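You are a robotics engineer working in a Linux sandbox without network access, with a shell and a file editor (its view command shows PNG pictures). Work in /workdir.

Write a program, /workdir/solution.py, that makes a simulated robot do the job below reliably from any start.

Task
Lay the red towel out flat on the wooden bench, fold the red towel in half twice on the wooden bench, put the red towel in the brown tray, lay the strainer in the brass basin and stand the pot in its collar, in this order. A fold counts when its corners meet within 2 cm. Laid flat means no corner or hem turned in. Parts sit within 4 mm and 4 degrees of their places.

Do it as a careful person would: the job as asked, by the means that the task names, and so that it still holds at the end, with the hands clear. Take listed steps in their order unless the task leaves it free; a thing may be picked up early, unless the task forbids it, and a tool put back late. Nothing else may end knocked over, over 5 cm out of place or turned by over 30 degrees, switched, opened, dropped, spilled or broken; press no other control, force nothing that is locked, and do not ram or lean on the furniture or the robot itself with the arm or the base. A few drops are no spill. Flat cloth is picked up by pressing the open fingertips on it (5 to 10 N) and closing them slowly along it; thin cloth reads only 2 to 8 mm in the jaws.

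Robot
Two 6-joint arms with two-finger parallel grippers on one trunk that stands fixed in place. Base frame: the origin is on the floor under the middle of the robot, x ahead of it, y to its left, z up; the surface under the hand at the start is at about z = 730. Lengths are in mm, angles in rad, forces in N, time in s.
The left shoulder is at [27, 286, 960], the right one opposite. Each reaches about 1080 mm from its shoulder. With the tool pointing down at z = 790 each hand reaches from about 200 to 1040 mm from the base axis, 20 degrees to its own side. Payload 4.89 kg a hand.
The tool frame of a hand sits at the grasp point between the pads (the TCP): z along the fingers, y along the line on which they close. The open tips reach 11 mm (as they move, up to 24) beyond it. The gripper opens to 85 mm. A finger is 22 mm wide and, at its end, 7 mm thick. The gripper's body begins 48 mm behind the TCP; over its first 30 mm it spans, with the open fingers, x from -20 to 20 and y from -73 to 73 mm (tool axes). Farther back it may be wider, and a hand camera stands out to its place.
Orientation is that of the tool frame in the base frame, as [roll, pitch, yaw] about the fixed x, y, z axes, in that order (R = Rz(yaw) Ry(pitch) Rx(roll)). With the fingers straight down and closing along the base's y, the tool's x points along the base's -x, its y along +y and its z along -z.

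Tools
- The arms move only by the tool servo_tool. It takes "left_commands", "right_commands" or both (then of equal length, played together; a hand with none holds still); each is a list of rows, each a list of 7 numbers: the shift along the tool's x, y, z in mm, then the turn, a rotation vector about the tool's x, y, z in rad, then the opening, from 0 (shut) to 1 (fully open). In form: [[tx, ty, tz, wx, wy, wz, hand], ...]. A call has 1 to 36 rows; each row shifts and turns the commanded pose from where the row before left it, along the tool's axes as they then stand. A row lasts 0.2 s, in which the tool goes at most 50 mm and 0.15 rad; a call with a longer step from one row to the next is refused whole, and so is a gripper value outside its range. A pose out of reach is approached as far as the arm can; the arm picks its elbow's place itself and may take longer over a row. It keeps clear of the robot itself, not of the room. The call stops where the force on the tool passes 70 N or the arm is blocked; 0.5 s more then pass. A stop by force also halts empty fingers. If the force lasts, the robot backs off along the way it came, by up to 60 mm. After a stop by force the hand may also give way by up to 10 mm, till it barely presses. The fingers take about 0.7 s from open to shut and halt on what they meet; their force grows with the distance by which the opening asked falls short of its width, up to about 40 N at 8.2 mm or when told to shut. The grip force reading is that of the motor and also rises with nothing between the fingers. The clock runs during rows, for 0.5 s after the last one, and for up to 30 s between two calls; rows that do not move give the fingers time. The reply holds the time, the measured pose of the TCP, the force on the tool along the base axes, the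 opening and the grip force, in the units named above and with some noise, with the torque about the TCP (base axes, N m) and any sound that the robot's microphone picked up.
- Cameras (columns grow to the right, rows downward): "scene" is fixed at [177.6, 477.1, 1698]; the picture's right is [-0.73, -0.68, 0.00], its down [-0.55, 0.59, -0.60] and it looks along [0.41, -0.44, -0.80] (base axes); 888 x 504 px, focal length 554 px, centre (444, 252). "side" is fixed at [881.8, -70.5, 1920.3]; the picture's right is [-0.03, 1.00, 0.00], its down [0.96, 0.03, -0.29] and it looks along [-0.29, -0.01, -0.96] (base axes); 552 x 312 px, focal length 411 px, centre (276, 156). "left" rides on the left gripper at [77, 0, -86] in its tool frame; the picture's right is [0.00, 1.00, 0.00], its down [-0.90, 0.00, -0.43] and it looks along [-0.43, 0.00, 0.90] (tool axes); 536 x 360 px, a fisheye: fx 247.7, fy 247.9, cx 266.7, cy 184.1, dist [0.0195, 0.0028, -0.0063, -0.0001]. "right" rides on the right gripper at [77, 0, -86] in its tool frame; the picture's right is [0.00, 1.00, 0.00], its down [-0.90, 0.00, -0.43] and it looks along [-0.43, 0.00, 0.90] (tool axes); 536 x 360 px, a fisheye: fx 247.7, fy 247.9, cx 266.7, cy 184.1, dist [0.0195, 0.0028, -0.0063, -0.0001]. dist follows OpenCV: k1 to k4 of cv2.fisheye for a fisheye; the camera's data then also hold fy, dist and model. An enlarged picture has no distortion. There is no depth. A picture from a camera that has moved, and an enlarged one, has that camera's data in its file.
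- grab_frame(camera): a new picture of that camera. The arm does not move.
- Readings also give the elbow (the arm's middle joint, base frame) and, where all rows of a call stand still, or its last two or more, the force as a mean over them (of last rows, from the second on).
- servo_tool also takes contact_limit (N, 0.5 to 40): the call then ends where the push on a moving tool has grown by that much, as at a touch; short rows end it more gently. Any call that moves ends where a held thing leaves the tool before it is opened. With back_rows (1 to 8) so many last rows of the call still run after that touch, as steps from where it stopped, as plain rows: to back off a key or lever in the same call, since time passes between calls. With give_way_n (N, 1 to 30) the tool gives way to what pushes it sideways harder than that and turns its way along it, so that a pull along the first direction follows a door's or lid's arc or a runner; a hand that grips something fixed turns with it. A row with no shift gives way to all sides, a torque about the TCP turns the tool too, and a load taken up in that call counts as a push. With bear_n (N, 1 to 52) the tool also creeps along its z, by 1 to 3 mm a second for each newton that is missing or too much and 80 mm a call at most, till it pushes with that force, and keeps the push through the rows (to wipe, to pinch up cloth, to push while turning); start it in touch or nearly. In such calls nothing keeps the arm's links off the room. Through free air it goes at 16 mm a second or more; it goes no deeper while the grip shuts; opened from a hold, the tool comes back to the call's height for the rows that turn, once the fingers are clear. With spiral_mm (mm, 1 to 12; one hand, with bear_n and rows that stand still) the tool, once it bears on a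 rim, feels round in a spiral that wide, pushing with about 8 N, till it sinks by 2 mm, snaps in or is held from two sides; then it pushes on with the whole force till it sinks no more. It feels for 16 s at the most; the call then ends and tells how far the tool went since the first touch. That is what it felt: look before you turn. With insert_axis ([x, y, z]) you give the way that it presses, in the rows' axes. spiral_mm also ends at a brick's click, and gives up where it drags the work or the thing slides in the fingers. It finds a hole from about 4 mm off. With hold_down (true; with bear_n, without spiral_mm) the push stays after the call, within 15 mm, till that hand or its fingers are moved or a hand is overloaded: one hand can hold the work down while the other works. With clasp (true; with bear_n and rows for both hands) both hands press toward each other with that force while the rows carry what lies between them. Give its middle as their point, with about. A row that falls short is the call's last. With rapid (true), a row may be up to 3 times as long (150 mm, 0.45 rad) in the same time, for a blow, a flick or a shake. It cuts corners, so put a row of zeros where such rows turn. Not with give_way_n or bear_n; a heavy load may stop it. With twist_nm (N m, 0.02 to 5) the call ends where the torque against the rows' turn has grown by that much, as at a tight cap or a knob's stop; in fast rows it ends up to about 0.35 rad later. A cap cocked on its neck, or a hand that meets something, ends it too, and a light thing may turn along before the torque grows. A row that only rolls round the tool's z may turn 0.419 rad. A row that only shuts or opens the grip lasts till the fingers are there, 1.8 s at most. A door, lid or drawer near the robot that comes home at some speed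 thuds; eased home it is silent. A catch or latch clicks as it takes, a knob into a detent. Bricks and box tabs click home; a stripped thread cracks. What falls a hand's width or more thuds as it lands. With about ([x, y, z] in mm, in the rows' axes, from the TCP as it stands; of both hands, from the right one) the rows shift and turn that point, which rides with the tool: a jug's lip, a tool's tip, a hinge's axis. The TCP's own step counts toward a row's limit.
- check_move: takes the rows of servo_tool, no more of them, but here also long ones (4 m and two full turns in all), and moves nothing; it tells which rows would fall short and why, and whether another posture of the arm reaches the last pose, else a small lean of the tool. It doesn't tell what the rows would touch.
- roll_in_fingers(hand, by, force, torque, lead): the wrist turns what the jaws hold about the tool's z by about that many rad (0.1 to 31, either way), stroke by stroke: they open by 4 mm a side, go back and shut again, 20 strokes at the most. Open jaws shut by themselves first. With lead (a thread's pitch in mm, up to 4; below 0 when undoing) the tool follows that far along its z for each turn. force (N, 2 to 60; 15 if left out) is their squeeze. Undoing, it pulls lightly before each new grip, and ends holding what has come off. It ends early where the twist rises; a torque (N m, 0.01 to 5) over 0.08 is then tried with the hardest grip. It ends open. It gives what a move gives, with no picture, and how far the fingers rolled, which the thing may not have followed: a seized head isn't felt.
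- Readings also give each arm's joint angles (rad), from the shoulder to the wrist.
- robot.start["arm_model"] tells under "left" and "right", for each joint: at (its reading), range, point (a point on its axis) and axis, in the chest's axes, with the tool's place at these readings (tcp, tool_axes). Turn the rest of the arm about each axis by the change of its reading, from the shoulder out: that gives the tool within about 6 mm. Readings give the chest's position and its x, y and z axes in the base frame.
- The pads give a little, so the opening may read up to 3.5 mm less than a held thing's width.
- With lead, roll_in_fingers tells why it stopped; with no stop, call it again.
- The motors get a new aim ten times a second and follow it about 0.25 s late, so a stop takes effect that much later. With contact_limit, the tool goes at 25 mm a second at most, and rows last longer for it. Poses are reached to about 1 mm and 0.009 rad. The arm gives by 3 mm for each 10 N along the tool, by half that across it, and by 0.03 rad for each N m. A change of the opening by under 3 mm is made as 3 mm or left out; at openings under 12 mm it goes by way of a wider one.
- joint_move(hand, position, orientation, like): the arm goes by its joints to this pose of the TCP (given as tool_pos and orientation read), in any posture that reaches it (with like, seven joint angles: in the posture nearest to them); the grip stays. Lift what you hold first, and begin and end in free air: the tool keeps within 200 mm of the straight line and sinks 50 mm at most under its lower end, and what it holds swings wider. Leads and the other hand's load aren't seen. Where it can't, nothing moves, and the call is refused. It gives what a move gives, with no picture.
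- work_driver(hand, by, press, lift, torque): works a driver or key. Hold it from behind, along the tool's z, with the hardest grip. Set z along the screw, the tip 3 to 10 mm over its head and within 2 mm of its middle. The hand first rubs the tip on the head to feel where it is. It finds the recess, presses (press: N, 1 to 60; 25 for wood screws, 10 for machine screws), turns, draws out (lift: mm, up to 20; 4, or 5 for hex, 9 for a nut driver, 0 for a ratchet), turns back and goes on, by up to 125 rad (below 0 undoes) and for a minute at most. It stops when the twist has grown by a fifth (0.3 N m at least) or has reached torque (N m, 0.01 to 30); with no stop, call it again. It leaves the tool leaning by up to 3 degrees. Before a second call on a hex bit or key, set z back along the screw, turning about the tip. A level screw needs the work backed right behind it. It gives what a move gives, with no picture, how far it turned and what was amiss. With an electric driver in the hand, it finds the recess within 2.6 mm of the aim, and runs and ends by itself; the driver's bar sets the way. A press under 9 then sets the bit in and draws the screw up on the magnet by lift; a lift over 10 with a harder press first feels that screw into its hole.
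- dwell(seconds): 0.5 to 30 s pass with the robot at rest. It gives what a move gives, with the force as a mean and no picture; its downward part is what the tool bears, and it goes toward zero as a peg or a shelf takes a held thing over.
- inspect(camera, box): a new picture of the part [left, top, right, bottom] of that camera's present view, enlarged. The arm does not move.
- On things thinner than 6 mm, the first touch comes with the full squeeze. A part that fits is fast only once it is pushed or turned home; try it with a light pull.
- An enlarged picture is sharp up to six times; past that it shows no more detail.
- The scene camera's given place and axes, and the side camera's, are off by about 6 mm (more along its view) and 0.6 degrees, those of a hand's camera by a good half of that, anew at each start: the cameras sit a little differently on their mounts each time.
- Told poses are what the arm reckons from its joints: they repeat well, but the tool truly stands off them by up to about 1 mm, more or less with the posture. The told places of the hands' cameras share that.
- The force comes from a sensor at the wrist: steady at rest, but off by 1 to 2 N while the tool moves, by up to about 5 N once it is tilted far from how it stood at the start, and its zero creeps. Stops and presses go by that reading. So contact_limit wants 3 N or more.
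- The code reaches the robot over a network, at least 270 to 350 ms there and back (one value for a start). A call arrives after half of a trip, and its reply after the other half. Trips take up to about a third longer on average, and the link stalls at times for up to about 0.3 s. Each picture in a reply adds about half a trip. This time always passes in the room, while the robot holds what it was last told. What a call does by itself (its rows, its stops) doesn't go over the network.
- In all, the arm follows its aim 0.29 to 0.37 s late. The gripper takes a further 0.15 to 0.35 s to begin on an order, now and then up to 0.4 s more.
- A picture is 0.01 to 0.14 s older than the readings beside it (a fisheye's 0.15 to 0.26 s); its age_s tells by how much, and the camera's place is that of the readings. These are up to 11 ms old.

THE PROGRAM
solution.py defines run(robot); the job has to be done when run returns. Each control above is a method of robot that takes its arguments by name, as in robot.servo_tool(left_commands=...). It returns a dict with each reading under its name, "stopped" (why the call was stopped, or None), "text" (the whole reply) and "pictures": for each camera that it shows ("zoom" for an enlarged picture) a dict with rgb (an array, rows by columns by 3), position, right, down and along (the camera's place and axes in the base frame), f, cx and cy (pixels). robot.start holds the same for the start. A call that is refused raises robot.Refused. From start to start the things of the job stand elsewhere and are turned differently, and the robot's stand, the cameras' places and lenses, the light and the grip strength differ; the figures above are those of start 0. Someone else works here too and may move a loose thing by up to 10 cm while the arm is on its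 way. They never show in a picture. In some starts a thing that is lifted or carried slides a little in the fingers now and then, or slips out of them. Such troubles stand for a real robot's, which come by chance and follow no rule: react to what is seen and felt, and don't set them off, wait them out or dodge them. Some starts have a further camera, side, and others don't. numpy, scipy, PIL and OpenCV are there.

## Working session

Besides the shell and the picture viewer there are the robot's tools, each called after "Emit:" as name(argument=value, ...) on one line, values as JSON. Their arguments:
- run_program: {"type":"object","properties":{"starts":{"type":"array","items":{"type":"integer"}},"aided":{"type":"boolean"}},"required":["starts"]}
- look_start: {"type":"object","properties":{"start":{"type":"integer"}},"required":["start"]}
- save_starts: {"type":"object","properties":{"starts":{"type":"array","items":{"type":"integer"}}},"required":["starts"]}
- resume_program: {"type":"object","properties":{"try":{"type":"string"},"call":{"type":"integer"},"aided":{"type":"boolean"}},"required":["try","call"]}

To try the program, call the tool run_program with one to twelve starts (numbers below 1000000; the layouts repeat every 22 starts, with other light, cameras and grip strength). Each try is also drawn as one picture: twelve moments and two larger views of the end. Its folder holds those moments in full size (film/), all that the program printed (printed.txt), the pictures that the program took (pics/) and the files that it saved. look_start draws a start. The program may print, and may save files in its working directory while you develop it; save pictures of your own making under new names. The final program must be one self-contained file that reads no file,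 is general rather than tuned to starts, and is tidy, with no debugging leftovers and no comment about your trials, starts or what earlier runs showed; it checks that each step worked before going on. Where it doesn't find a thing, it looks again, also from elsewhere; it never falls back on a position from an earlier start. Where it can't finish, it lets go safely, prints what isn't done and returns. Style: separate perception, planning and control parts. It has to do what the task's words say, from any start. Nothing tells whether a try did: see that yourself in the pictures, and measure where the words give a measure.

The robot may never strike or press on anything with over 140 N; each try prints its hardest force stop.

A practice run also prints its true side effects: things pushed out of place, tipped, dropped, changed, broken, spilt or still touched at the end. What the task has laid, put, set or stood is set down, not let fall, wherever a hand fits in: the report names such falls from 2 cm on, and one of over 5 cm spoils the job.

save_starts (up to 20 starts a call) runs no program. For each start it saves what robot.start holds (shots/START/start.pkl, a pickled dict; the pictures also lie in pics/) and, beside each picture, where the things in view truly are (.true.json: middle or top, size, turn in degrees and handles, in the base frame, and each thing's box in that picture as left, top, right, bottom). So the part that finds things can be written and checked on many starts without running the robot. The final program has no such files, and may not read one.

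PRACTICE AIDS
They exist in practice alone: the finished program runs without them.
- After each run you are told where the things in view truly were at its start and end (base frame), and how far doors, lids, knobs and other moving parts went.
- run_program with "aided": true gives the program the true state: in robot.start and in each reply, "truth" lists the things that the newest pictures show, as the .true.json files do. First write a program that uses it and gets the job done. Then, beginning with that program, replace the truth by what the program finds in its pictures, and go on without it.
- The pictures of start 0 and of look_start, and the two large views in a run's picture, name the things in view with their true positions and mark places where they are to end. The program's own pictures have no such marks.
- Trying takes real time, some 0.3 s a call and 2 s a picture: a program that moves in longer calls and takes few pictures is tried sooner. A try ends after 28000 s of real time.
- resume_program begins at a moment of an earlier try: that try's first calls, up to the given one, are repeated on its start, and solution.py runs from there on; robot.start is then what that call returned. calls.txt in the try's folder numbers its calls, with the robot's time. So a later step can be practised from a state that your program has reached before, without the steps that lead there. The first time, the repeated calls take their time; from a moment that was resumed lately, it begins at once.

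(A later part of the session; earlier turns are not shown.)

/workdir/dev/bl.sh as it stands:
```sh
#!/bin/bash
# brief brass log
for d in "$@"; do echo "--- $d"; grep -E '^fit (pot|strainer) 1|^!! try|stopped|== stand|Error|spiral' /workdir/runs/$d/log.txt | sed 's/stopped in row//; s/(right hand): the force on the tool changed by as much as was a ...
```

Emit:
run_program(starts=[54,100,101,102,103,104,105,106,107,108], aided=true)

```text
start 54: the program ran to its end; ended at 126 s after 59 calls; force stops 0; side effects: none; picture: runs/033_start54/film.png
truly, at the start (base frame, mm): red towel middle [560.0, 224.0, 750.0], its own corners [[678.0, 197.0, 731.0], [531.0, 227.0, 731.0], [512.0, 123.0, 731.0], [642.0, 304.0, 731.0]], 23% lying open; wooden bench top [678.0, -170.0, 730.0], turned 90.0 degrees; towel tray top [404.0, -455.0, 735.0], turned -88.0 degrees; brass basin middle [641.0, -263.0, 754.0], turned -62.0 degrees; brass strainer middle [698.0, -571.0, 744.0], turned 106.0 degrees; brass water pot middle [798.0, -407.0, 783.0], turned 74.0 degrees; reed mat middle [678.0, -435.0, 732.0], turned -90.0 degrees; brown tray middle [404.0, -455.0, 741.0], turned -88.0 degrees
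truly, at the end (base frame, mm): red towel middle [560.0, 224.0, 750.0], its own corners [[678.0, 197.0, 731.0], [531.0, 227.0, 731.0], [512.0, 123.0, 731.0], [642.0, 304.0, 731.0]], 23% lying open; wooden bench top [678.0, -170.0, 730.0], turned 90.0 degrees; towel tray top [404.0, -455.0, 735.0], turned -88.0 degrees; brass basin middle [641.0, -263.0, 754.0], turned -62.0 degrees; brass strainer middle [641.0, -261.0, 776.0], turned 106.0 degrees; brass water pot middle [640.0, -257.0, 817.0], turned 77.0 degrees; reed mat middle [678.0, -435.0, 732.0], turned -90.0 degrees; brown tray middle [404.0, -455.0, 741.0], turned -88.0 degrees

start 100: the program ran to its end; ended at 131 s after 59 calls; force stops 0; side effects: none; picture: runs/033_start100/film.png
truly, at the start (base frame, mm): red towel middle [595.0, 97.0, 753.0], its own corners [[707.0, 60.0, 731.0], [573.0, 106.0, 731.0], [571.0, 34.0, 734.0], [670.0, 167.0, 731.0]], 23% lying open; wooden bench top [728.0, -320.0, 730.0], turned 90.0 degrees; towel tray top [456.0, -517.0, 735.0], turned -93.0 degrees; brass basin middle [678.0, -539.0, 755.0], turned -89.0 degrees; brass strainer middle [680.0, -711.0, 744.0], turned -89.0 degrees; brass water pot middle [834.0, -720.0, 783.0], turned 57.0 degrees; camera rig leaflet middle [467.0, -1244.0, 1213.0], turned -90.0 degrees
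truly, at the end (base frame, mm): red towel middle [595.0, 97.0, 753.0], its own corners [[707.0, 60.0, 731.0], [573.0, 106.0, 731.0], [571.0, 34.0, 734.0], [670.0, 167.0, 731.0]], 23% lying open; wooden bench top [728.0, -320.0, 730.0], turned 90.0 degrees; towel tray top [456.0, -517.0, 735.0], turned -93.0 degrees; brass basin middle [678.0, -539.0, 755.0], turned -89.0 degrees; brass strainer middle [678.0, -540.0, 776.0], turned -89.0 degrees; brass water pot middle [678.0, -539.0, 818.0], turned 57.0 degrees; brown tray middle [456.0, -517.0, 741.0], turned -93.0 degrees; reed mat middle [728.0, -622.0, 732.0], turned -89.0 degrees

start 101: the program ran to its end; ended at 225 s after 95 calls; force stops 0; side effects: none; picture: runs/033_start101/film.png
truly, at the start (base frame, mm): red towel middle [591.0, 122.0, 752.0], its own corners [[687.0, 56.0, 731.0], [561.0, 131.0, 731.0], [531.0, 48.0, 731.0], [661.0, 192.0, 731.0]], 20% lying open; wooden bench top [678.0, -320.0, 730.0], turned 90.0 degrees; towel tray top [399.0, -509.0, 735.0], turned -89.0 degrees; brass basin middle [655.0, -453.0, 755.0], turned -140.0 degrees; brass strainer middle [634.0, -756.0, 744.0], turned 177.0 degrees; brass water pot middle [774.0, -618.0, 783.0], turned 0.0 degrees; brown tray middle [399.0, -509.0, 741.0], turned -89.0 degrees; reed mat middle [678.0, -585.0, 732.0], turned -90.0 degrees
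truly, at the end (base frame, mm): red towel middle [591.0, 122.0, 752.0], its own corners [[687.0, 56.0, 731.0], [561.0, 131.0, 731.0], [531.0, 48.0, 731.0], [661.0, 192.0, 731.0]], 20% lying open; wooden bench top [678.0, -320.0, 730.0], turned 90.0 degrees; towel tray top [399.0, -509.0, 735.0], turned -89.0 degrees; brass basin middle [655.0, -451.0, 755.0], turned -141.0 degrees; brass strainer middle [655.0, -452.0, 776.0], turned 175.0 degrees; brass water pot middle [655.0, -451.0, 818.0], turned 5.0 degrees; brown tray middle [399.0, -509.0, 741.0], turned -89.0 degrees; reed mat middle [678.0, -585.0, 732.0], turned -90.0 degrees

start 102: the program ran to its end; ended at 123 s after 59 calls; force stops 0; side effects: none; picture: runs/033_start102/film.png
truly, at the start (base frame, mm): red towel middle [494.0, 95.0, 750.0], its own corners [[559.0, -6.0, 731.0], [466.0, 112.0, 731.0], [401.0, 51.0, 731.0], [600.0, 108.0, 731.0]], 23% lying open; wooden bench top [628.0, -320.0, 730.0], turned 90.0 degrees; towel tray top [362.0, -573.0, 735.0], turned -93.0 degrees; brass basin middle [592.0, -478.0, 755.0], turned -89.0 degrees; brass strainer middle [586.0, -686.0, 744.0], turned 93.0 degrees; brass water pot middle [744.0, -608.0, 783.0], turned 32.0 degrees; brown tray middle [362.0, -573.0, 741.0], turned -93.0 degrees; reed mat middle [642.0, -561.0, 732.0], turned -89.0 degrees
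truly, at the end (base frame, mm): red towel middle [494.0, 95.0, 750.0], its own corners [[559.0, -6.0, 731.0], [466.0, 112.0, 731.0], [401.0, 51.0, 731.0], [600.0, 108.0, 731.0]], 23% lying open; wooden bench top [628.0, -320.0, 730.0], turned 90.0 degrees; towel tray top [362.0, -573.0, 735.0], turned -93.0 degrees; brass basin middle [592.0, -478.0, 755.0], turned -89.0 degrees; brass strainer middle [592.0, -477.0, 776.0], turned 93.0 degrees; brass water pot middle [590.0, -477.0, 818.0], turned 32.0 degrees; brown tray middle [362.0, -573.0, 741.0], turned -93.0 degrees; reed mat middle [642.0, -561.0, 732.0], turned -89.0 degrees

start 103: the program ran to its end; ended at 130 s after 59 calls; force stops 0; side effects: none; picture: runs/033_start103/film.png
truly, at the start (base frame, mm): red towel middle [558.0, 185.0, 751.0], its own corners [[650.0, 109.0, 731.0], [524.0, 192.0, 731.0], [489.0, 122.0, 731.0], [639.0, 245.0, 731.0]], 21% lying open; wooden bench top [678.0, -270.0, 730.0], turned 90.0 degrees; towel tray top [400.0, -504.0, 735.0], turned -87.0 degrees; brass basin middle [630.0, -437.0, 755.0], turned -90.0 degrees; brass strainer middle [658.0, -650.0, 744.0], turned -84.0 degrees; brass water pot middle [814.0, -541.0, 782.0], turned -27.0 degrees; reed mat middle [678.0, -521.0, 732.0], turned -90.0 degrees; brown tray middle [400.0, -504.0, 741.0], turned -87.0 degrees
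truly, at the end (base frame, mm): red towel middle [558.0, 185.0, 751.0], its own corners [[650.0, 109.0, 731.0], [524.0, 192.0, 731.0], [489.0, 122.0, 731.0], [639.0, 245.0, 731.0]], 21% lying open; wooden bench top [678.0, -270.0, 730.0], turned 90.0 degrees; towel tray top [400.0, -504.0, 735.0], turned -87.0 degrees; brass basin middle [630.0, -437.0, 755.0], turned -90.0 degrees; brass strainer middle [630.0, -437.0, 776.0], turned -84.0 degrees; brass water pot middle [632.0, -437.0, 818.0], turned -30.0 degrees; brown tray middle [400.0, -504.0, 741.0], turned -87.0 degrees; reed mat middle [678.0, -521.0, 732.0], turned -90.0 degrees

start 104: the program ran to its end; ended at 115 s after 59 calls; force stops 0; side effects: none; picture: runs/033_start104/film.png
truly, at the start (base frame, mm): red towel middle [547.0, 225.0, 752.0], its own corners [[645.0, 166.0, 731.0], [518.0, 240.0, 732.0], [498.0, 157.0, 731.0], [614.0, 306.0, 731.0]], 21% lying open; wooden bench top [678.0, -170.0, 730.0], turned 90.0 degrees; towel tray top [419.0, -445.0, 735.0], turned -88.0 degrees; brass basin middle [645.0, -373.0, 755.0], turned 0.0 degrees; brass strainer middle [640.0, -529.0, 744.0], turned -92.0 degrees; brass water pot middle [828.0, -474.0, 782.0], turned 23.0 degrees; reed mat middle [694.0, -443.0, 732.0], turned -92.0 degrees; brown tray middle [419.0, -445.0, 741.0], turned -88.0 degrees
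truly, at the end (base frame, mm): red towel middle [547.0, 225.0, 752.0], its own corners [[645.0, 166.0, 731.0], [518.0, 240.0, 732.0], [498.0, 157.0, 731.0], [614.0, 306.0, 731.0]], 21% lying open; wooden bench top [678.0, -170.0, 730.0], turned 90.0 degrees; towel tray top [419.0, -445.0, 735.0], turned -88.0 degrees; brass basin middle [645.0, -373.0, 755.0], turned 0.0 degrees; brass strainer middle [646.0, -373.0, 776.0], turned -93.0 degrees; brass water pot middle [647.0, -372.0, 818.0], turned 23.0 degrees; brown tray middle [419.0, -445.0, 741.0], turned -88.0 degrees; reed mat middle [694.0, -443.0, 732.0], turned -92.0 degrees

start 105: the program ran to its end; ended at 130 s after 59 calls; force stops 0; side effects: none; picture: runs/033_start105/film.png
truly, at the start (base frame, mm): red towel middle [575.0, 161.0, 752.0], its own corners [[683.0, 119.0, 731.0], [543.0, 159.0, 731.0], [535.0, 87.0, 732.0], [632.0, 246.0, 731.0]], 21% lying open; wooden bench top [728.0, -270.0, 730.0], turned 90.0 degrees; towel tray top [452.0, -532.0, 735.0], turned -88.0 degrees; brass basin middle [700.0, -402.0, 755.0], turned -178.0 degrees; brass strainer middle [707.0, -705.0, 744.0], turned 91.0 degrees; brass water pot middle [872.0, -618.0, 781.0], turned 106.0 degrees; reed mat middle [732.0, -535.0, 732.0], turned -89.0 degrees; brown tray middle [452.0, -532.0, 741.0], turned -88.0 degrees
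truly, at the end (base frame, mm): red towel middle [575.0, 161.0, 752.0], its own corners [[683.0, 119.0, 731.0], [543.0, 159.0, 731.0], [535.0, 87.0, 732.0], [632.0, 246.0, 731.0]], 21% lying open; wooden bench top [728.0, -270.0, 730.0], turned 90.0 degrees; towel tray top [452.0, -532.0, 735.0], turned -88.0 degrees; brass basin middle [700.0, -402.0, 755.0], turned -178.0 degrees; brass strainer middle [700.0, -402.0, 776.0], turned 91.0 degrees; brass water pot middle [699.0, -402.0, 818.0], turned 106.0 degrees; brown tray middle [452.0, -532.0, 741.0], turned -88.0 degrees; reed mat middle [732.0, -535.0, 732.0], turned -89.0 degrees

start 106: the program ran to its end; ended at 135 s after 63 calls; force stops 0; side effects: none; picture: runs/033_start106/film.png
truly, at the start (base frame, mm): red towel middle [496.0, 198.0, 754.0], its own corners [[599.0, 140.0, 731.0], [468.0, 207.0, 732.0], [451.0, 131.0, 732.0], [572.0, 269.0, 731.0]], 22% lying open; wooden bench top [628.0, -270.0, 730.0], turned 90.0 degrees; towel tray top [374.0, -524.0, 735.0], turned -92.0 degrees; brass basin middle [606.0, -479.0, 755.0], turned -90.0 degrees; brass strainer middle [604.0, -651.0, 744.0], turned -90.0 degrees; brass water pot middle [742.0, -665.0, 783.0], turned -44.0 degrees; brown tray middle [374.0, -524.0, 741.0], turned -92.0 degrees
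truly, at the end (base frame, mm): red towel middle [496.0, 198.0, 754.0], its own corners [[599.0, 140.0, 731.0], [468.0, 207.0, 732.0], [451.0, 131.0, 732.0], [572.0, 269.0, 731.0]], 22% lying open; wooden bench top [628.0, -270.0, 730.0], turned 90.0 degrees; towel tray top [374.0, -524.0, 735.0], turned -92.0 degrees; brass basin middle [606.0, -479.0, 755.0], turned -90.0 degrees; brass strainer middle [607.0, -479.0, 776.0], turned -90.0 degrees; brass water pot middle [607.0, -481.0, 818.0], turned -44.0 degrees; brown tray middle [374.0, -524.0, 741.0], turned -92.0 degrees; reed mat middle [654.0, -563.0, 732.0], turned -90.0 degrees

start 107: the program ran to its end; ended at 141 s after 60 calls; force stops 0; side effects: none; picture: runs/033_start107/film.png
truly, at the start (base frame, mm): red towel middle [622.0, 61.0, 751.0], its own corners [[717.0, 0.0, 731.0], [591.0, 72.0, 732.0], [570.0, -6.0, 731.0], [693.0, 124.0, 731.0]], 21% lying open; wooden bench top [678.0, -370.0, 730.0], turned 90.0 degrees; towel tray top [391.0, -663.0, 735.0], turned -91.0 degrees; brass basin middle [657.0, -512.0, 755.0], turned 160.0 degrees; brass strainer middle [628.0, -723.0, 744.0], turned -90.0 degrees; brass water pot middle [787.0, -681.0, 783.0], turned 135.0 degrees; reed mat middle [678.0, -635.0, 732.0], turned -90.0 degrees; brown tray middle [391.0, -663.0, 741.0], turned -91.0 degrees
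truly, at the end (base frame, mm): red towel middle [622.0, 61.0, 751.0], its own corners [[717.0, 0.0, 731.0], [591.0, 72.0, 732.0], [570.0, -6.0, 731.0], [693.0, 124.0, 731.0]], 21% lying open; wooden bench top [678.0, -370.0, 730.0], turned 90.0 degrees; towel tray top [391.0, -663.0, 735.0], turned -91.0 degrees; brass basin middle [658.0, -508.0, 755.0], turned 144.0 degrees; brass strainer middle [659.0, -508.0, 776.0], turned -90.0 degrees; brass water pot middle [658.0, -507.0, 818.0], turned 133.0 degrees; reed mat middle [678.0, -635.0, 732.0], turned -90.0 degrees; brown tray middle [391.0, -663.0, 741.0], turned -91.0 degrees

start 108: the program ran to its end; ended at 341 s after 148 calls; force stops 0; side effects: none; picture: runs/033_start108/film.png
truly, at the start (base frame, mm): red towel middle [521.0, 123.0, 751.0], its own corners [[622.0, 66.0, 731.0], [481.0, 127.0, 731.0], [477.0, 63.0, 731.0], [583.0, 198.0, 731.0]], 21% lying open; wooden bench top [628.0, -320.0, 730.0], turned 90.0 degrees; towel tray top [371.0, -543.0, 735.0], turned -87.0 degrees; brass basin middle [591.0, -486.0, 755.0], turned -89.0 degrees; brass strainer middle [617.0, -677.0, 744.0], turned 72.0 degrees; brass water pot middle [779.0, -635.0, 782.0], turned 47.0 degrees; brown tray middle [371.0, -543.0, 741.0], turned -87.0 degrees; reed mat middle [641.0, -568.0, 732.0], turned -89.0 degrees
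truly, at the end (base frame, mm): red towel middle [521.0, 123.0, 751.0], its own corners [[622.0, 66.0, 731.0], [481.0, 127.0, 731.0], [477.0, 63.0, 731.0], [583.0, 198.0, 731.0]], 21% lying open; wooden bench top [628.0, -320.0, 730.0], turned 90.0 degrees; towel tray top [371.0, -543.0, 735.0], turned -87.0 degrees; brass basin middle [585.0, -498.0, 755.0], turned -89.0 degrees; brass strainer middle [584.0, -499.0, 776.0], turned 68.0 degrees; brass water pot middle [900.0, -725.0, 768.0], turned 87.0 degrees; reed mat middle [641.0, -569.0, 732.0], turned -88.0 degrees
EXC Trouble('not in sight: the pot')
```

```bash
cd /workdir; W=330 dev/bl.sh 033_start{54,101,107,108}; grep -B1 -A2 -i 'felt\|sank' runs/033_start107/log.txt | cut -c1-500
```

```text
--- 033_start54
fit strainer 1 [ 697.3 -571.7  807.4] lean [-0.1 -0.2] dfoot [ 0.2 -0.3  0.3] share 1.00 ([-0.7, -0.7, 0.4], 0)
  [51] t=55.3 r [640.4, -259.6, 60.0] F[-0.4, 0.9, 1.2] g57.3  7 touch
fit pot 1 [ 797.1 -408.1  863.2] lean [-1.9 -0.2] dfoot [-1.6 -0.1 -0. ] share 1.00 ([-0.9, -1.1, 0.2], 0)
  [94] t=111.8 r [638.9, -253.5, 131.3] F[0.5, 0.9, -1.9] g52.8  10 touch
--- 033_start101
fit strainer 1 [ 633.2 -757.1  806.2] lean [-0.8 -0.2] dfoot [-0.9 -0.8  2.4] share 0.91 ([-0.8, -1.1, 2.2], 0)
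  [51] t=56.6 r [655.5, -452.0, 60.2] F[0.0, -0.4, 0.9] g57.7  7 touch
fit pot 1 [ 773.5 -618.6  865.4] lean [0.6 0.7] dfoot [0.7 0.5 1.1] share 0.95 ([-0.5, -0.6, 2.4], 0)
  [98] t=114.6 r [654.5, -451.9, 134.4] F[0.2, -0.3, -1.4] g53.3  8 touch
  [146] t=166.7 r [773.3, -618.2, 98.9] F[0.3, -0.5, -1.2] g53.3  15 touch
!! try_to_stack the pot sits askew
fit pot 1 [ 773.5 -619.2  865. ] lean [1.1 0.1] dfoot [ 1.4 -0.5  1. ] share 0.95 ([-0.5, -1.2, 3.0], 0)
  [182] t=210.8 r [655.4, -450.4, 132.4] F[0.1, -0.8, -1.5] g53.3  9 touch
--- 033_start107
fit strainer 1 [ 628.3 -724.3  800.9] lean [ 0.4 -0.1] dfoot [-0.2 -0.4  0. ] share 1.00 ([0.3, -1.3, -0.1], 1)
  [50] t=54.2 r [658.0, -513.2, 66.3] F[0.8, 0.0, 0.5] g56.2  5 touch
fit pot 1 [ 788.  -682.8  862.7] lean [ 0.7 -1.2] dfoot [ 1.6 -1.6 -0.7] share 1.00 ([1.0, -1.8, -1.3], 1)
  [122] t=125.7 r [658.3, -509.6, 131.1] F[0.1, 0.7, -1.6] g53.3  10 touch
--- 033_start108
fit strainer 1 [ 618.5 -676.   802.3] lean [-0.7  0.1] dfoot [0.2 0.9 0.6] share 0.98 ([1.5, 0.0, 1.3], 0)
  [53] t=56.4 r [593.0, -486.9, 62.2] F[0.3, 0.0, 0.5] g57.2  7 touch
fit pot 1 [ 770.9 -634.6  862.9] lean [ 1.5 -0.5] dfoot [ 2.2  0.1 -0. ] share 0.97 ([1.9, 0.4, 0.9], 1)
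  [93] t=109.1 r [593.1, -486.3, 148.8] F[1.1, 0.2, -1.9] g52.9  4 touch
  [125] t=137.1 r [791.0, -634.4, 98.3] F[0.9, 0.5, -2.4] g52.4  14 touch
!! try_to_stack the pot would not go into the strainer
fit pot 1 [ 765.5 -640.9  861.8] lean [ 0.7 -0.8] dfoot [ 2.3 -0.8 -0. ] share 0.97 ([1.5, 0.1, 0.8], 1)
  [158] t=182.6 r [585.9, -491.9, 152.0] F[0.6, 0.4, -2.1] g52.1  3 touch
  [180] t=199.4 r [584.0, -487.5, 138.2] F[0.7, -0.3, -1.5] g52.1 the right tool went since the first touch: [-1.9, 4.5, -13.4] |  3 (right hand): it sank and bears again, or is held from two sides
  [190] t=210.2 r [791.4, -640.9, 100.4] F[0.5, 0.6, -1.9] g52.1  12 touch
!! try_to_stack the pot would not go into the strainer
== stand_up
fit pot 1 [ 858.2 -709.2  769.5] lean [-105.3   -2.4] dfoot [0.1 1.7 0.9] share 0.91 ([1.2, 1.8, 1.5], 105)
  [235] t=257.6 r [852.4, -710.6, 87.6] F[-0.4, -0.2, -0.3] g52.1  12 touch
!! try_to_stack the pot had fallen over
!! try_to_stack not in sight: the pot
!! try_to_stack not in sight: the pot
!! try_to_stack not in sight: the pot
!! try_to_stack not in sight: the pot
```

View /workdir/runs/033_start108/film.png

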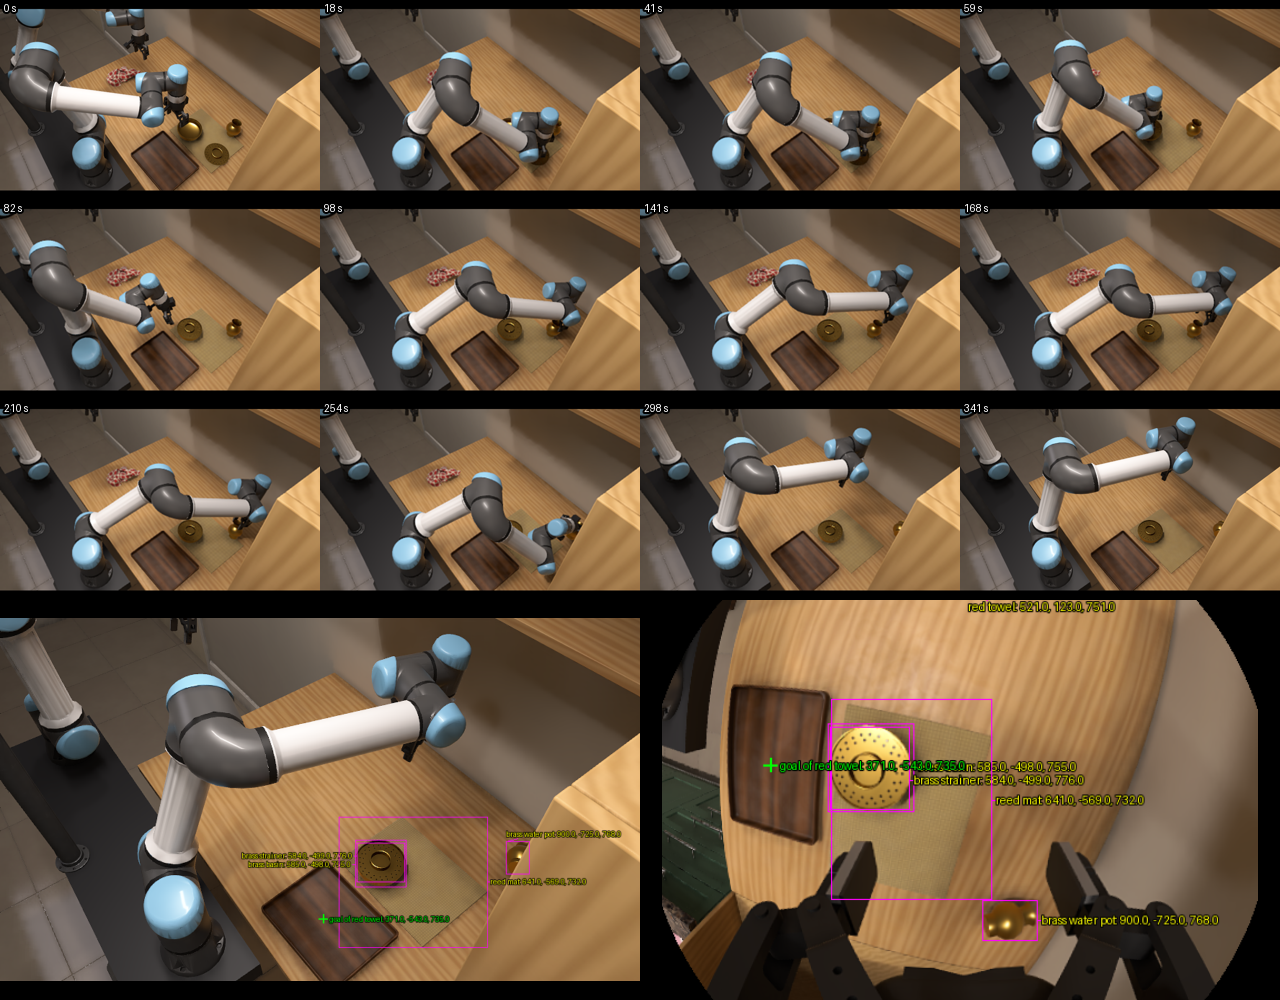

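```bash
cd /workdir && wc -l src/* dev/debug.py && cat src/10_geometry.py src/20_maps.py src/21_bench.py
```

```text
  118 src/10_geometry.py
   98 src/20_maps.py
   49 src/21_bench.py
  176 src/22_towel.py
  168 src/24_brass.py
   81 src/30_reach.py
  179 src/32_cloth.py
   79 src/34_stack.py
   98 src/40_control.py
   25 src/42_eyes.py
   43 src/44_scene.py
  132 src/50_towel.py
  146 src/60_brass.py
   66 dev/debug.py
 1458 total
"""Lay the towel flat, fold it twice, put it in the tray, then stack the basin, strainer and pot.

The parts, in order: geometry, perception, planning, control, the job.
Lengths are in mm and angles in rad; a height named h is counted from the bench top.
"""
from dataclasses import dataclass, replace
from functools import partial
from itertools import combinations, permutations, product

import cv2
import numpy as np
from scipy import ndimage, optimize
from scipy.spatial.transform import Rotation

BENCH_Z = 730.0
BENCH_SIZE = np.array([820.0, 1220.0])
LONG, SHORT = 400.0, 300.0

HANDS = ('left', 'right')
SIDE = {'left': 1, 'right': -1}
OTHER = {'left': 'right', 'right': 'left'}
FULL_GAP = 85.0
CAMERA_IN_TOOL = np.array([77.0, 0.0, -86.0])
TOOL_DOWN = np.diag([-1.0, 1.0, -1.0])


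class Trouble(Exception):
    """A step did not go as planned."""


# ---------------------------------------------------------------------------
# Geometry
# ---------------------------------------------------------------------------

def unit(v):
    v = np.asarray(v, float)
    return v / np.maximum(np.linalg.norm(v, axis=-1, keepdims=True), 1e-9)


def dist(a, b):
    return float(np.linalg.norm(np.subtract(a, b)))


def perp(v):
    return np.array([-v[1], v[0]])


def heading(v):
    return float(np.arctan2(v[1], v[0]))


def direction(angle):
    return np.stack([np.cos(angle), np.sin(angle)], -1)


def wrap(angle, period=2 * np.pi):
    return (angle + period / 2) % period - period / 2


def facing(v, toward):
    """v or its opposite, whichever agrees with toward."""
    return v if v @ toward >= 0 else -v


def swing(lean):
    """The rotation that swings a hanging axis toward the level vector lean, by its length."""
    return Rotation.from_rotvec([lean[1], -lean[0], 0]).as_matrix()


def tip_length(gap):
    """How far the fingertips reach beyond the tool's centre point at this opening."""
    return float(np.interp(gap, [20, 30, 40, 50, 60, 70, 85], [24, 23.2, 22.3, 20.8, 18.7, 16.1, 10.8]))


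@dataclass(frozen=True)
class Pose:
    """A hand, placed by the point between its fingertips. At yaw 0 it closes along y."""
    xy: np.ndarray
    h: float
    yaw: float = 0.0
    lean: tuple = (0.0, 0.0)
    gap: float = FULL_GAP
    squeeze: bool = False

    def but(self, **changes):
        return replace(self, **changes)

    def vector(self):
        return np.array([*self.xy, self.h, self.yaw, *self.lean, self.gap], float)

    def toward(self, goal, share):
        v = self.vector() + share * (goal.vector() - self.vector())
        return Pose(v[:2], v[2], v[3], v[4:6], v[6], goal.squeeze)

    def axes(self):
        return swing(self.lean) @ Rotation.from_euler('z', self.yaw).as_matrix() @ TOOL_DOWN

    def with_axes(self, axes):
        lean = unit(axes[:2, 2]) * np.arccos(np.clip(-axes[2, 2], -1, 1))
        yaw = heading((swing(-lean) @ axes @ TOOL_DOWN)[:2, 0])
        return self.but(yaw=self.yaw + wrap(yaw - self.yaw), lean=lean)

    def tipped(self, lean):
        return self.with_axes(swing(lean) @ self.axes())

    def shifted(self, by):
        return self.but(xy=self.xy + by[:2], h=self.h + by[2])

    def backed(self, by):
        return self.shifted(-by * self.axes()[:, 2])

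    def tcp(self):
        return np.array([*self.xy, BENCH_Z + self.h]) - tip_length(self.gap) * self.axes()[:, 2]

    def camera(self):
        return self.tcp() + self.axes() @ CAMERA_IN_TOOL


# ---------------------------------------------------------------------------
# Perception: pictures and maps
# ---------------------------------------------------------------------------

def project(picture, points):
    """Column and row of base-frame points in a picture."""
    ray = np.asarray(points, float) - picture['position']
    x, y, z = (ray @ picture[axis] for axis in ('right', 'down', 'along'))
    if picture.get('model') == 'fisheye':
        radius = np.hypot(x, y) + 1e-9
        angle = np.arctan2(radius, z)
        scale = angle * np.polyval([*picture['dist'][::-1], 1], np.minimum(angle, 1.5) ** 2) / radius
    else:
        scale = 1 / np.maximum(z, 1e-3)
    return np.stack([picture['cx'] + picture['f'] * scale * x,
                     picture['cy'] + picture.get('fy', picture['f']) * scale * y], -1)


def remounted(picture, mount):
    """The picture with its camera shifted and turned, both in the camera's own axes."""
    axes = np.array([picture['right'], picture['down'], picture['along']]).T
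    right, down, along = (axes @ Rotation.from_rotvec(mount[3:]).as_matrix()).T
    return dict(picture, position=picture['position'] + axes @ mount[:3], right=right, down=down, along=along)


def clear_of_fingers(picture, pose):
    """The pixels of a hand camera's picture that its own gripper does not hide."""
    clear = np.ones(picture['rgb'].shape[:2], np.uint8)
    pad, tip = pose.gap / 2, tip_length(pose.gap)
    for box in (((-14, pad - 3, tip + 3), (14, pad + 11, tip - 22)),
                ((-16, pad - 3, tip - 16), (16, pad + 20, tip - 45)),
                ((-23, pad - 9, tip - 38), (23, pad + 36, -45)),
                ((-23, 0, -45), (23, 75, -60))):
        points = np.stack(np.meshgrid(*np.linspace(*box, 4).T), -1).reshape(-1, 3)
        for side in (1, -1):
            pixels = project(picture, pose.tcp() + points * [1, side, 1] @ pose.axes().T)
            cv2.fillConvexPoly(clear, cv2.convexHull(np.clip(pixels, -2e4, 2e4).astype(np.int32)), 0)
    return clear


def sees(picture, pixels):
    clear = picture.get('clear', np.ones(picture['rgb'].shape[:2], np.uint8))
    return ndimage.map_coordinates(clear, np.moveaxis(pixels[..., ::-1], -1, 0), order=0) > 0


def circle(xy, radius, h=0.0, count=16):
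    return at_height(xy + radius * direction(np.linspace(0, 2 * np.pi, count, endpoint=False)), h)


def at_height(xy, h):
    xy = np.asarray(xy, float)
    return np.concatenate([xy, np.full_like(xy[..., :1], BENCH_Z + h)], -1)


def colour_layers(rgb, blur=1.0):
    """Brightness, redness and yellowness as logarithms, so that the light only shifts them."""
    log = np.log(cv2.GaussianBlur(rgb.astype(np.float32), (0, 0), blur) + 4)
    return log[..., 1], log[..., 0] - log[..., 1], log[..., 1] - log[..., 2]


class Map:
    """A picture redrawn as a level plane at height h: rows run along x, columns along y."""

    def __init__(self, picture, low, high, res=1.0, h=2.0):
        self.low, self.res = np.array(low, float), res
        self.xy = np.stack(np.meshgrid(*(np.arange(a, b, res) for a, b in zip(low, high)), indexing='ij'), -1)
        pixel = project(picture, at_height(self.xy, h)).astype(np.float32)
        self.seen = sees(picture, pixel)
        self.rgb = cv2.remap(picture['rgb'], pixel, None, cv2.INTER_LINEAR, borderMode=cv2.BORDER_REPLICATE)
        self.light, self.red, self.yellow = colour_layers(self.rgb)

    def place(self, cell):
        return self.low + np.asarray(cell, float) * self.res

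    def sample(self, layer, xy):
        cell = np.moveaxis((np.asarray(xy) - self.low) / self.res, -1, 0)
        return ndimage.map_coordinates(layer, cell, order=1, mode='nearest')

    def morph(self, mask, operation, radius):
        size = 2 * int(round(radius / self.res)) + 1
        disc = cv2.getStructuringElement(cv2.MORPH_ELLIPSE, (size, size))
        return cv2.morphologyEx(mask.astype(np.uint8), operation, disc) > 0

    def wood(self):
        """Brightness, redness and yellowness of the bench top, which fills most of the map."""
        bare = self.seen & (self.yellow > np.percentile(self.yellow[self.seen], 75) - 0.1)
        return [np.median(layer[bare]) for layer in (self.light, self.red, self.yellow)]

    def best_match(self, mask, clearance):
        """How well, up to 1, and where a shape fits the mask. clearance tells how far points are outside it."""
        steps = np.arange(-200, 201, self.res)
        outside = clearance(np.stack(np.meshgrid(steps, steps, indexing='ij'), -1))
        body, rim, round_it = outside < 0, abs(outside + 6) < 6, abs(outside - 7) < 6
        kernel = 0.25 * body / body.sum() + 0.25 * rim / rim.sum() - 0.5 * round_it / round_it.sum()
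        score = cv2.filter2D((2 * mask.astype(np.float32) - 1) * self.seen, -1, kernel, borderType=cv2.BORDER_CONSTANT)
        return score.max(), self.place(np.unravel_index(np.argmax(score), score.shape))


# ---------------------------------------------------------------------------
# Perception: the bench and the tray
# ---------------------------------------------------------------------------

@dataclass
class Bench:
    low: np.ndarray
    high: np.ndarray


def find_bench(picture):
    """The bench by its near left corner: wood within it, floor beyond. None if that is not in view."""
    view = Map(picture, picture['position'][:2] - 400, picture['position'][:2] + 400, res=4.0, h=0.0)
    warmth = view.red + view.yellow + 0.3 * view.light
    levels = np.percentile(warmth[view.seen], [15, 90])
    wood = np.sign(warmth - levels.mean()) * view.seen
    within = np.cumsum(np.cumsum(wood[::-1], 0)[::-1], 1)
    cell = np.unravel_index(np.argmax(within), within.shape)
    if 2 * within[cell] - wood.sum() < 0.6 * view.seen.sum() or not 5 < min(cell) <= max(cell) < len(wood) - 5:
        return None
    low = view.place(cell) + [10, -10 - BENCH_SIZE[1]]
    return Bench(low, low + BENCH_SIZE)


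@dataclass
class Tray:
    xy: np.ndarray
    yaw: float
    SIZE = np.array([230.0, 290.0])
    RIM = 22.0

    def axes(self):
        return direction(self.yaw + np.array([0, np.pi / 2]))

    def clearance(self, xy):
        """How far these points are outside the tray."""
        return (abs((xy - self.xy) @ self.axes().T) - self.SIZE / 2).max(-1)


def find_tray(picture, bench):
    view = Map(picture, bench.low - 30, bench.high, res=2.0, h=Tray.RIM)
    light, _, yellow = view.wood()
    dark = (light - view.light) + 3 * (yellow - view.yellow) > 0.9
    matches = {yaw: view.best_match(dark, Tray(np.zeros(2), yaw).clearance) for yaw in np.arange(-0.8, 0.8, 0.02)}
    yaw = max(matches, key=lambda yaw: matches[yaw][0])
    score, xy = matches[yaw]
    return Tray(xy, yaw) if score > 0.5 else None
```

```bash
cd /workdir && cat src/24_brass.py src/34_stack.py
```

```text
# ---------------------------------------------------------------------------
# Perception: the brass parts
# ---------------------------------------------------------------------------

@dataclass(frozen=True)
class Part:
    """A round part. profile: radius and height from the foot up; seat and grip: the heights at
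    which it bears the next part and to which the fingertips go; upset: its tilt when it has fallen."""
    name: str
    profile: tuple
    seat: float = 0.0
    grip: float = 0.0
    upset: float = 0.0
    foot: tuple = (0.0, 0.0, 0.0)
    lean: tuple = (0.0, 0.0)

    @property
    def height(self):
        return self.profile[-1][1]

    @property
    def radius(self):
        return max(self.profile)[0]

    @property
    def middle(self):
        return self.on_axis(max(self.profile)[1])

    @property
    def xy(self):
        return self.middle[:2]

    def place(self, points):
        return self.foot + points @ swing(self.lean).T

    def on_axis(self, height):
        return self.place(np.array([0, 0, height]))

    def clearance(self, xy):
        return np.linalg.norm(xy - self.xy, axis=-1) - self.radius

    def put(self, middle, lean):
        part = replace(self, lean=np.array(lean, float))
        return replace(part, foot=part.foot + (middle - part.middle))

    def seated_in(self, base):
        return replace(self, foot=base.on_axis(base.seat), lean=base.lean)

    def rings(self):
        profile = np.vstack([np.linspace(a, b, int(dist(a, b) / 4) + 1, endpoint=False)
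                             for a, b in zip(self.profile, self.profile[1:])] + [self.profile[-1]])
        return np.array([circle(np.zeros(2), radius, height - BENCH_Z, 90) for radius, height in profile])

    def surface(self):
        return self.place(np.vstack(self.rings()))


BASIN = Part('basin', ((56.8, 0), (61.5, 6.9), (68.1, 27.3), (69.2, 40)), seat=32)
STRAINER = Part('strainer', ((64, 0), (65.2, 2.8), (28.6, 2.8), (28.6, 18)), seat=3, grip=5, upset=0.35)
POT = Part('pot', ((23.2, 0), (25.2, 16.3), (35.6, 30.3), (39.9, 44.2), (36.5, 58.9), (21, 73.8), (20.7, 88.6),
                   (26.9, 96)), grip=71, upset=1.5)


def spot_part(picture, bench, part):
    """The part roughly where a picture from above shows it, or None."""
    h = max(part.profile)[1] + 4
    view = Map(picture, bench.low, bench.high, 2.0, h)
    brass = ndimage.binary_fill_holes((view.yellow > view.wood()[2] + 0.25) | (view.rgb[..., 1] > 228))
    score, xy = view.best_match(brass, part.put(np.zeros(3), (0, 0)).clearance)
    return part.put(at_height(xy, h), (0, 0)) if score > 0.55 else None


def upsets(part):
    """The ways in which a part that has fallen about there may lie."""
    h = 3 + part.radius * np.sin(part.upset)
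    return [part.put(at_height(part.xy, h), part.upset * way) for way in direction(np.arange(0, 6.2, np.pi / 6))]


def silhouette(part, picture):
    """The part's points that make its outline in a picture: in its own frame, in pixels, and the way out there."""
    rings = part.rings()
    pixels = project(picture, part.place(rings))
    outward = unit(np.roll(pixels, 1, 1) - np.roll(pixels, -1, 1))[..., ::-1] * [1, -1]
    outward *= np.sign((outward * (pixels - pixels.mean(1, keepdims=True))).sum(-1, keepdims=True))
    fine = (pixels - pixels.min((0, 1))) * 980 / np.ptp(pixels, axis=(0, 1)).max() + 10.5
    body = np.zeros((1000, 1000), np.uint8)
    for band in zip(fine, fine[1:]):
        cv2.fillConvexPoly(body, cv2.convexHull(np.vstack(band).astype(np.int32)), 1)
    column, row = np.moveaxis((fine + 2 * outward).astype(int), -1, 0)
    keep = (body[row, column] == 0) & sees(picture, pixels + 4 * outward) & sees(picture, pixels - 4 * outward)
    return rings[keep], pixels[keep], outward[keep]


def brass_edges(picture, pixels, outward, reach):
    """How far outward of these pixels, within reach, the brass ends, and whether it is seen to end at all."""
    yellow = colour_layers(picture['rgb'])[2]
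    yellow = np.clip(yellow - np.percentile(yellow[picture['clear'] > 0], 40), 0.08, 0.45)
    steps = np.arange(-reach - 3, reach + 3.1, 0.5)
    line = (pixels[:, None] + steps[:, None] * outward[:, None]).astype(np.float32)

    def slope(layer, blur):
        return ndimage.gaussian_filter1d(cv2.remap(layer, line, None, cv2.INTER_LINEAR), blur, axis=1, order=1)

    fall = -slope(yellow, 3) * sees(picture, line + 3 * outward[:, None]) * (1 - 0.4 * abs(steps) / steps[-1])
    rough = steps[np.argmax(fall, 1)]
    change = (slope(picture['rgb'].astype(np.float32), 1.5) ** 2).sum(-1) * (abs(steps - rough[:, None]) < 3.1)
    return (change ** 2 @ steps) / ((change ** 2).sum(1) + 1e-9), fall.max(1) > 0.015


def match_outline(part, picture, reach):
    """Points of the part's outline, the pixels where the brass ends near them, and the way out in mm a pixel."""
    size = dist(picture['position'], part.on_axis(part.height / 2)) / picture['f']
    points, pixels, outward = silhouette(part, picture)
    if len(points) < 20:
        raise Trouble(f'the {part.name} is out of view')
    offset, found = brass_edges(picture, pixels, outward, reach / size)
    return points, pixels + offset[:, None] * outward, size * outward * found[:, None]


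@dataclass
class Fit:
    """share: how much of the part's outline the pictures bear out."""
    part: Part
    share: float
    mount: np.ndarray = None


def fit_part(part, pictures, with_mount=False):
    """Move the part till its outline lies on the brass in all pictures; with_mount, the camera on its hand too."""
    leeway = np.array([10, 10, 3, 0.1, 0.1] + with_mount * [3.5, 3.5, 3.5, 0.006, 0.006, 0.006])

    def state(change):
        views = [remounted(picture, change[5:]) for picture in pictures] if with_mount else pictures
        return part.put(part.middle + change[:3], part.lean + change[3:5]), views

    def misses(change):
        moved, views = state(change)
        return [((project(view, moved.place(points)) - edge) * outward).sum(1)
                for view, (points, edge, outward) in zip(views, matches)]

    def cost(change, outlier):
        return np.r_[outlier * np.arctan(np.concatenate(misses(change)) / outlier), change / leeway]

    change = np.zeros(len(leeway))
    for reach in (14, 14, 7, 3, 2):
        moved, views = state(change)
        matches = [match_outline(moved, view, reach) for view in views]
        change = optimize.least_squares(cost, change, args=(reach / 3,), x_scale=leeway, max_nfev=15).x
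    share = min(((abs(miss) < 1) & outward.any(1)).mean() for miss, (_, _, outward) in zip(misses(change), matches))
    return Fit(state(change)[0], share, change[5:])


def still_there(part, picture):
    return match_outline(part, picture, 5)[2].any(1).mean() > 0.4


def fit_collar(strainer, pictures):
    """The strainer shifted to where the bright rim of its collar is; in the basin it has no outline of its own."""
    shifts = np.stack(np.meshgrid(*[np.arange(-8, 8.1, 0.8)] * 3), -1).reshape(-1, 3)
    rings = np.array([circle(np.zeros(2), radius, strainer.height - BENCH_Z, 36) for radius in (24.9, 27.3, 29.7)])
    ridge = np.zeros(len(shifts))
    for picture in pictures:
        pixels = project(picture, strainer.place(rings)[:, None] + shifts[:, None])
        inner, rim, outer = ndimage.map_coordinates(colour_layers(picture['rgb'])[0], pixels.T[::-1], order=1).T
        ridge += np.clip(rim - np.maximum(inner, outer), 0, 0.25).mean(1)
    return Fit(replace(strainer, foot=strainer.foot + shifts[np.argmax(ridge)]), 4 * ridge.max() / len(pictures))


# ---------------------------------------------------------------------------
# Planning: the brass parts
# ---------------------------------------------------------------------------

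def place_of(part, basin):
    strainer = STRAINER.seated_in(basin)
    return strainer if part.name == strainer.name else part.seated_in(strainer)


def in_line(part, others, yaw):
    """By how many mm the other parts reach into a slanting view of this one."""
    line = part.xy + np.outer([-90, 90], direction(yaw))
    return sum(max(0, part.radius + 10 - other.clearance(line).min()) for other in others)


def side_views(part, others, bench):
    """Two poses of the right hand that see the part at a slant, clearly and about square to each other."""
    middle = part.on_axis(part.height / 2)
    slant = 0.75 + (middle[2] - BENCH_Z) / 350
    poses = [eye_pose(middle[:2], 290 * np.cos(slant), yaw, slant, slant - 0.45).shifted([0, 0, middle[2] - BENCH_Z])
             for yaw in np.arange(-2.2, 0.9, 0.2)]

    def cost(pair):
        unfit = sum(abs(overreach('right', pose)) + (pose.yaw > 0.1 and pose.camera()[1] < bench.low[1] + 200)
                    for pose in pair)
        return 1000 * unfit + sum(in_line(part, others, pose.yaw) for pose in pair) + 60 * np.cos(pair[0].yaw - pair[1].yaw) ** 2

    return min(combinations(poses, 2), key=cost)


def grip_pose(part, others):
    """The open fingers round the part's top, along its axis."""
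    yaw = min(np.arange(-1.8, 0.9, 0.2), key=lambda yaw: in_line(part, others, yaw) + 5 * abs(yaw + 0.4))
    x, y, z = part.on_axis(part.grip)
    return Pose(np.array([x, y]), z - BENCH_Z, yaw, part.lean, 80.0)


def carried(part, start, end):
    """Where a held part is once the hand has gone from start to end."""
    turn = end.axes() @ start.axes().T
    return replace(part, foot=end.tcp() + turn @ (part.foot - start.tcp()),
                   lean=start.with_axes(turn @ swing(part.lean) @ TOOL_DOWN).lean)


def pose_to_set(part, pose, goal):
    """The pose in which the hand that now holds the part would hold it like goal."""
    turned = pose.tipped(np.subtract(goal.lean, part.lean))
    return turned.shifted(goal.foot - carried(part, pose, turned).foot)


def way_round(start, goal, radius, others):
    """Places by way of which a load of this radius passes the other parts."""
    line, places = np.linspace(start, goal, 30)[3:-3], []
    for other in others:
        nearest = line[np.argmin(other.clearance(line))]
        lacking = radius + 22 - other.clearance(nearest)
        if lacking > 0:
            places.append(nearest + lacking * unit(nearest - other.xy))
    return places


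def righting(pot):
    """The grip across the lip of a pot that lies on its side, then the poses that turn it upright in the air."""
    x, y, z = pot.on_axis(pot.height)
    footward, tilt = unit(pot.lean), np.hypot(*pot.lean)
    plans = []
    for angle, flip, turn in product((0.9, 1.15), (-np.pi, 0, np.pi), np.arange(-3, 3.1, 0.5)):
        grip = Pose(np.array([x, y]), z - BENCH_Z, heading(footward) + flip, (tilt - angle) * footward, 80.0).backed(-17)
        poses = [pose_to_set(pot, grip, pot.put(at_height(pot.xy, 66), share * pot.lean)) for share in (1, 0.7, 0.35, 0)]
        last, spin = poses[-1], Rotation.from_euler('z', turn).as_matrix()
        plans.append([grip, *poses, last.but(yaw=last.yaw + turn, lean=spin[:2, :2] @ last.lean)])

    def cost(poses):
        unfit = sum(abs(overreach('right', pose)) + (abs(wrist_roll('right', pose)) > 2.85) for pose in poses)
        return 10 * unfit + 0.2 * abs(poses[-1].yaw - poses[-2].yaw) + np.hypot(*poses[-1].lean)

    return min(plans, key=cost)
```

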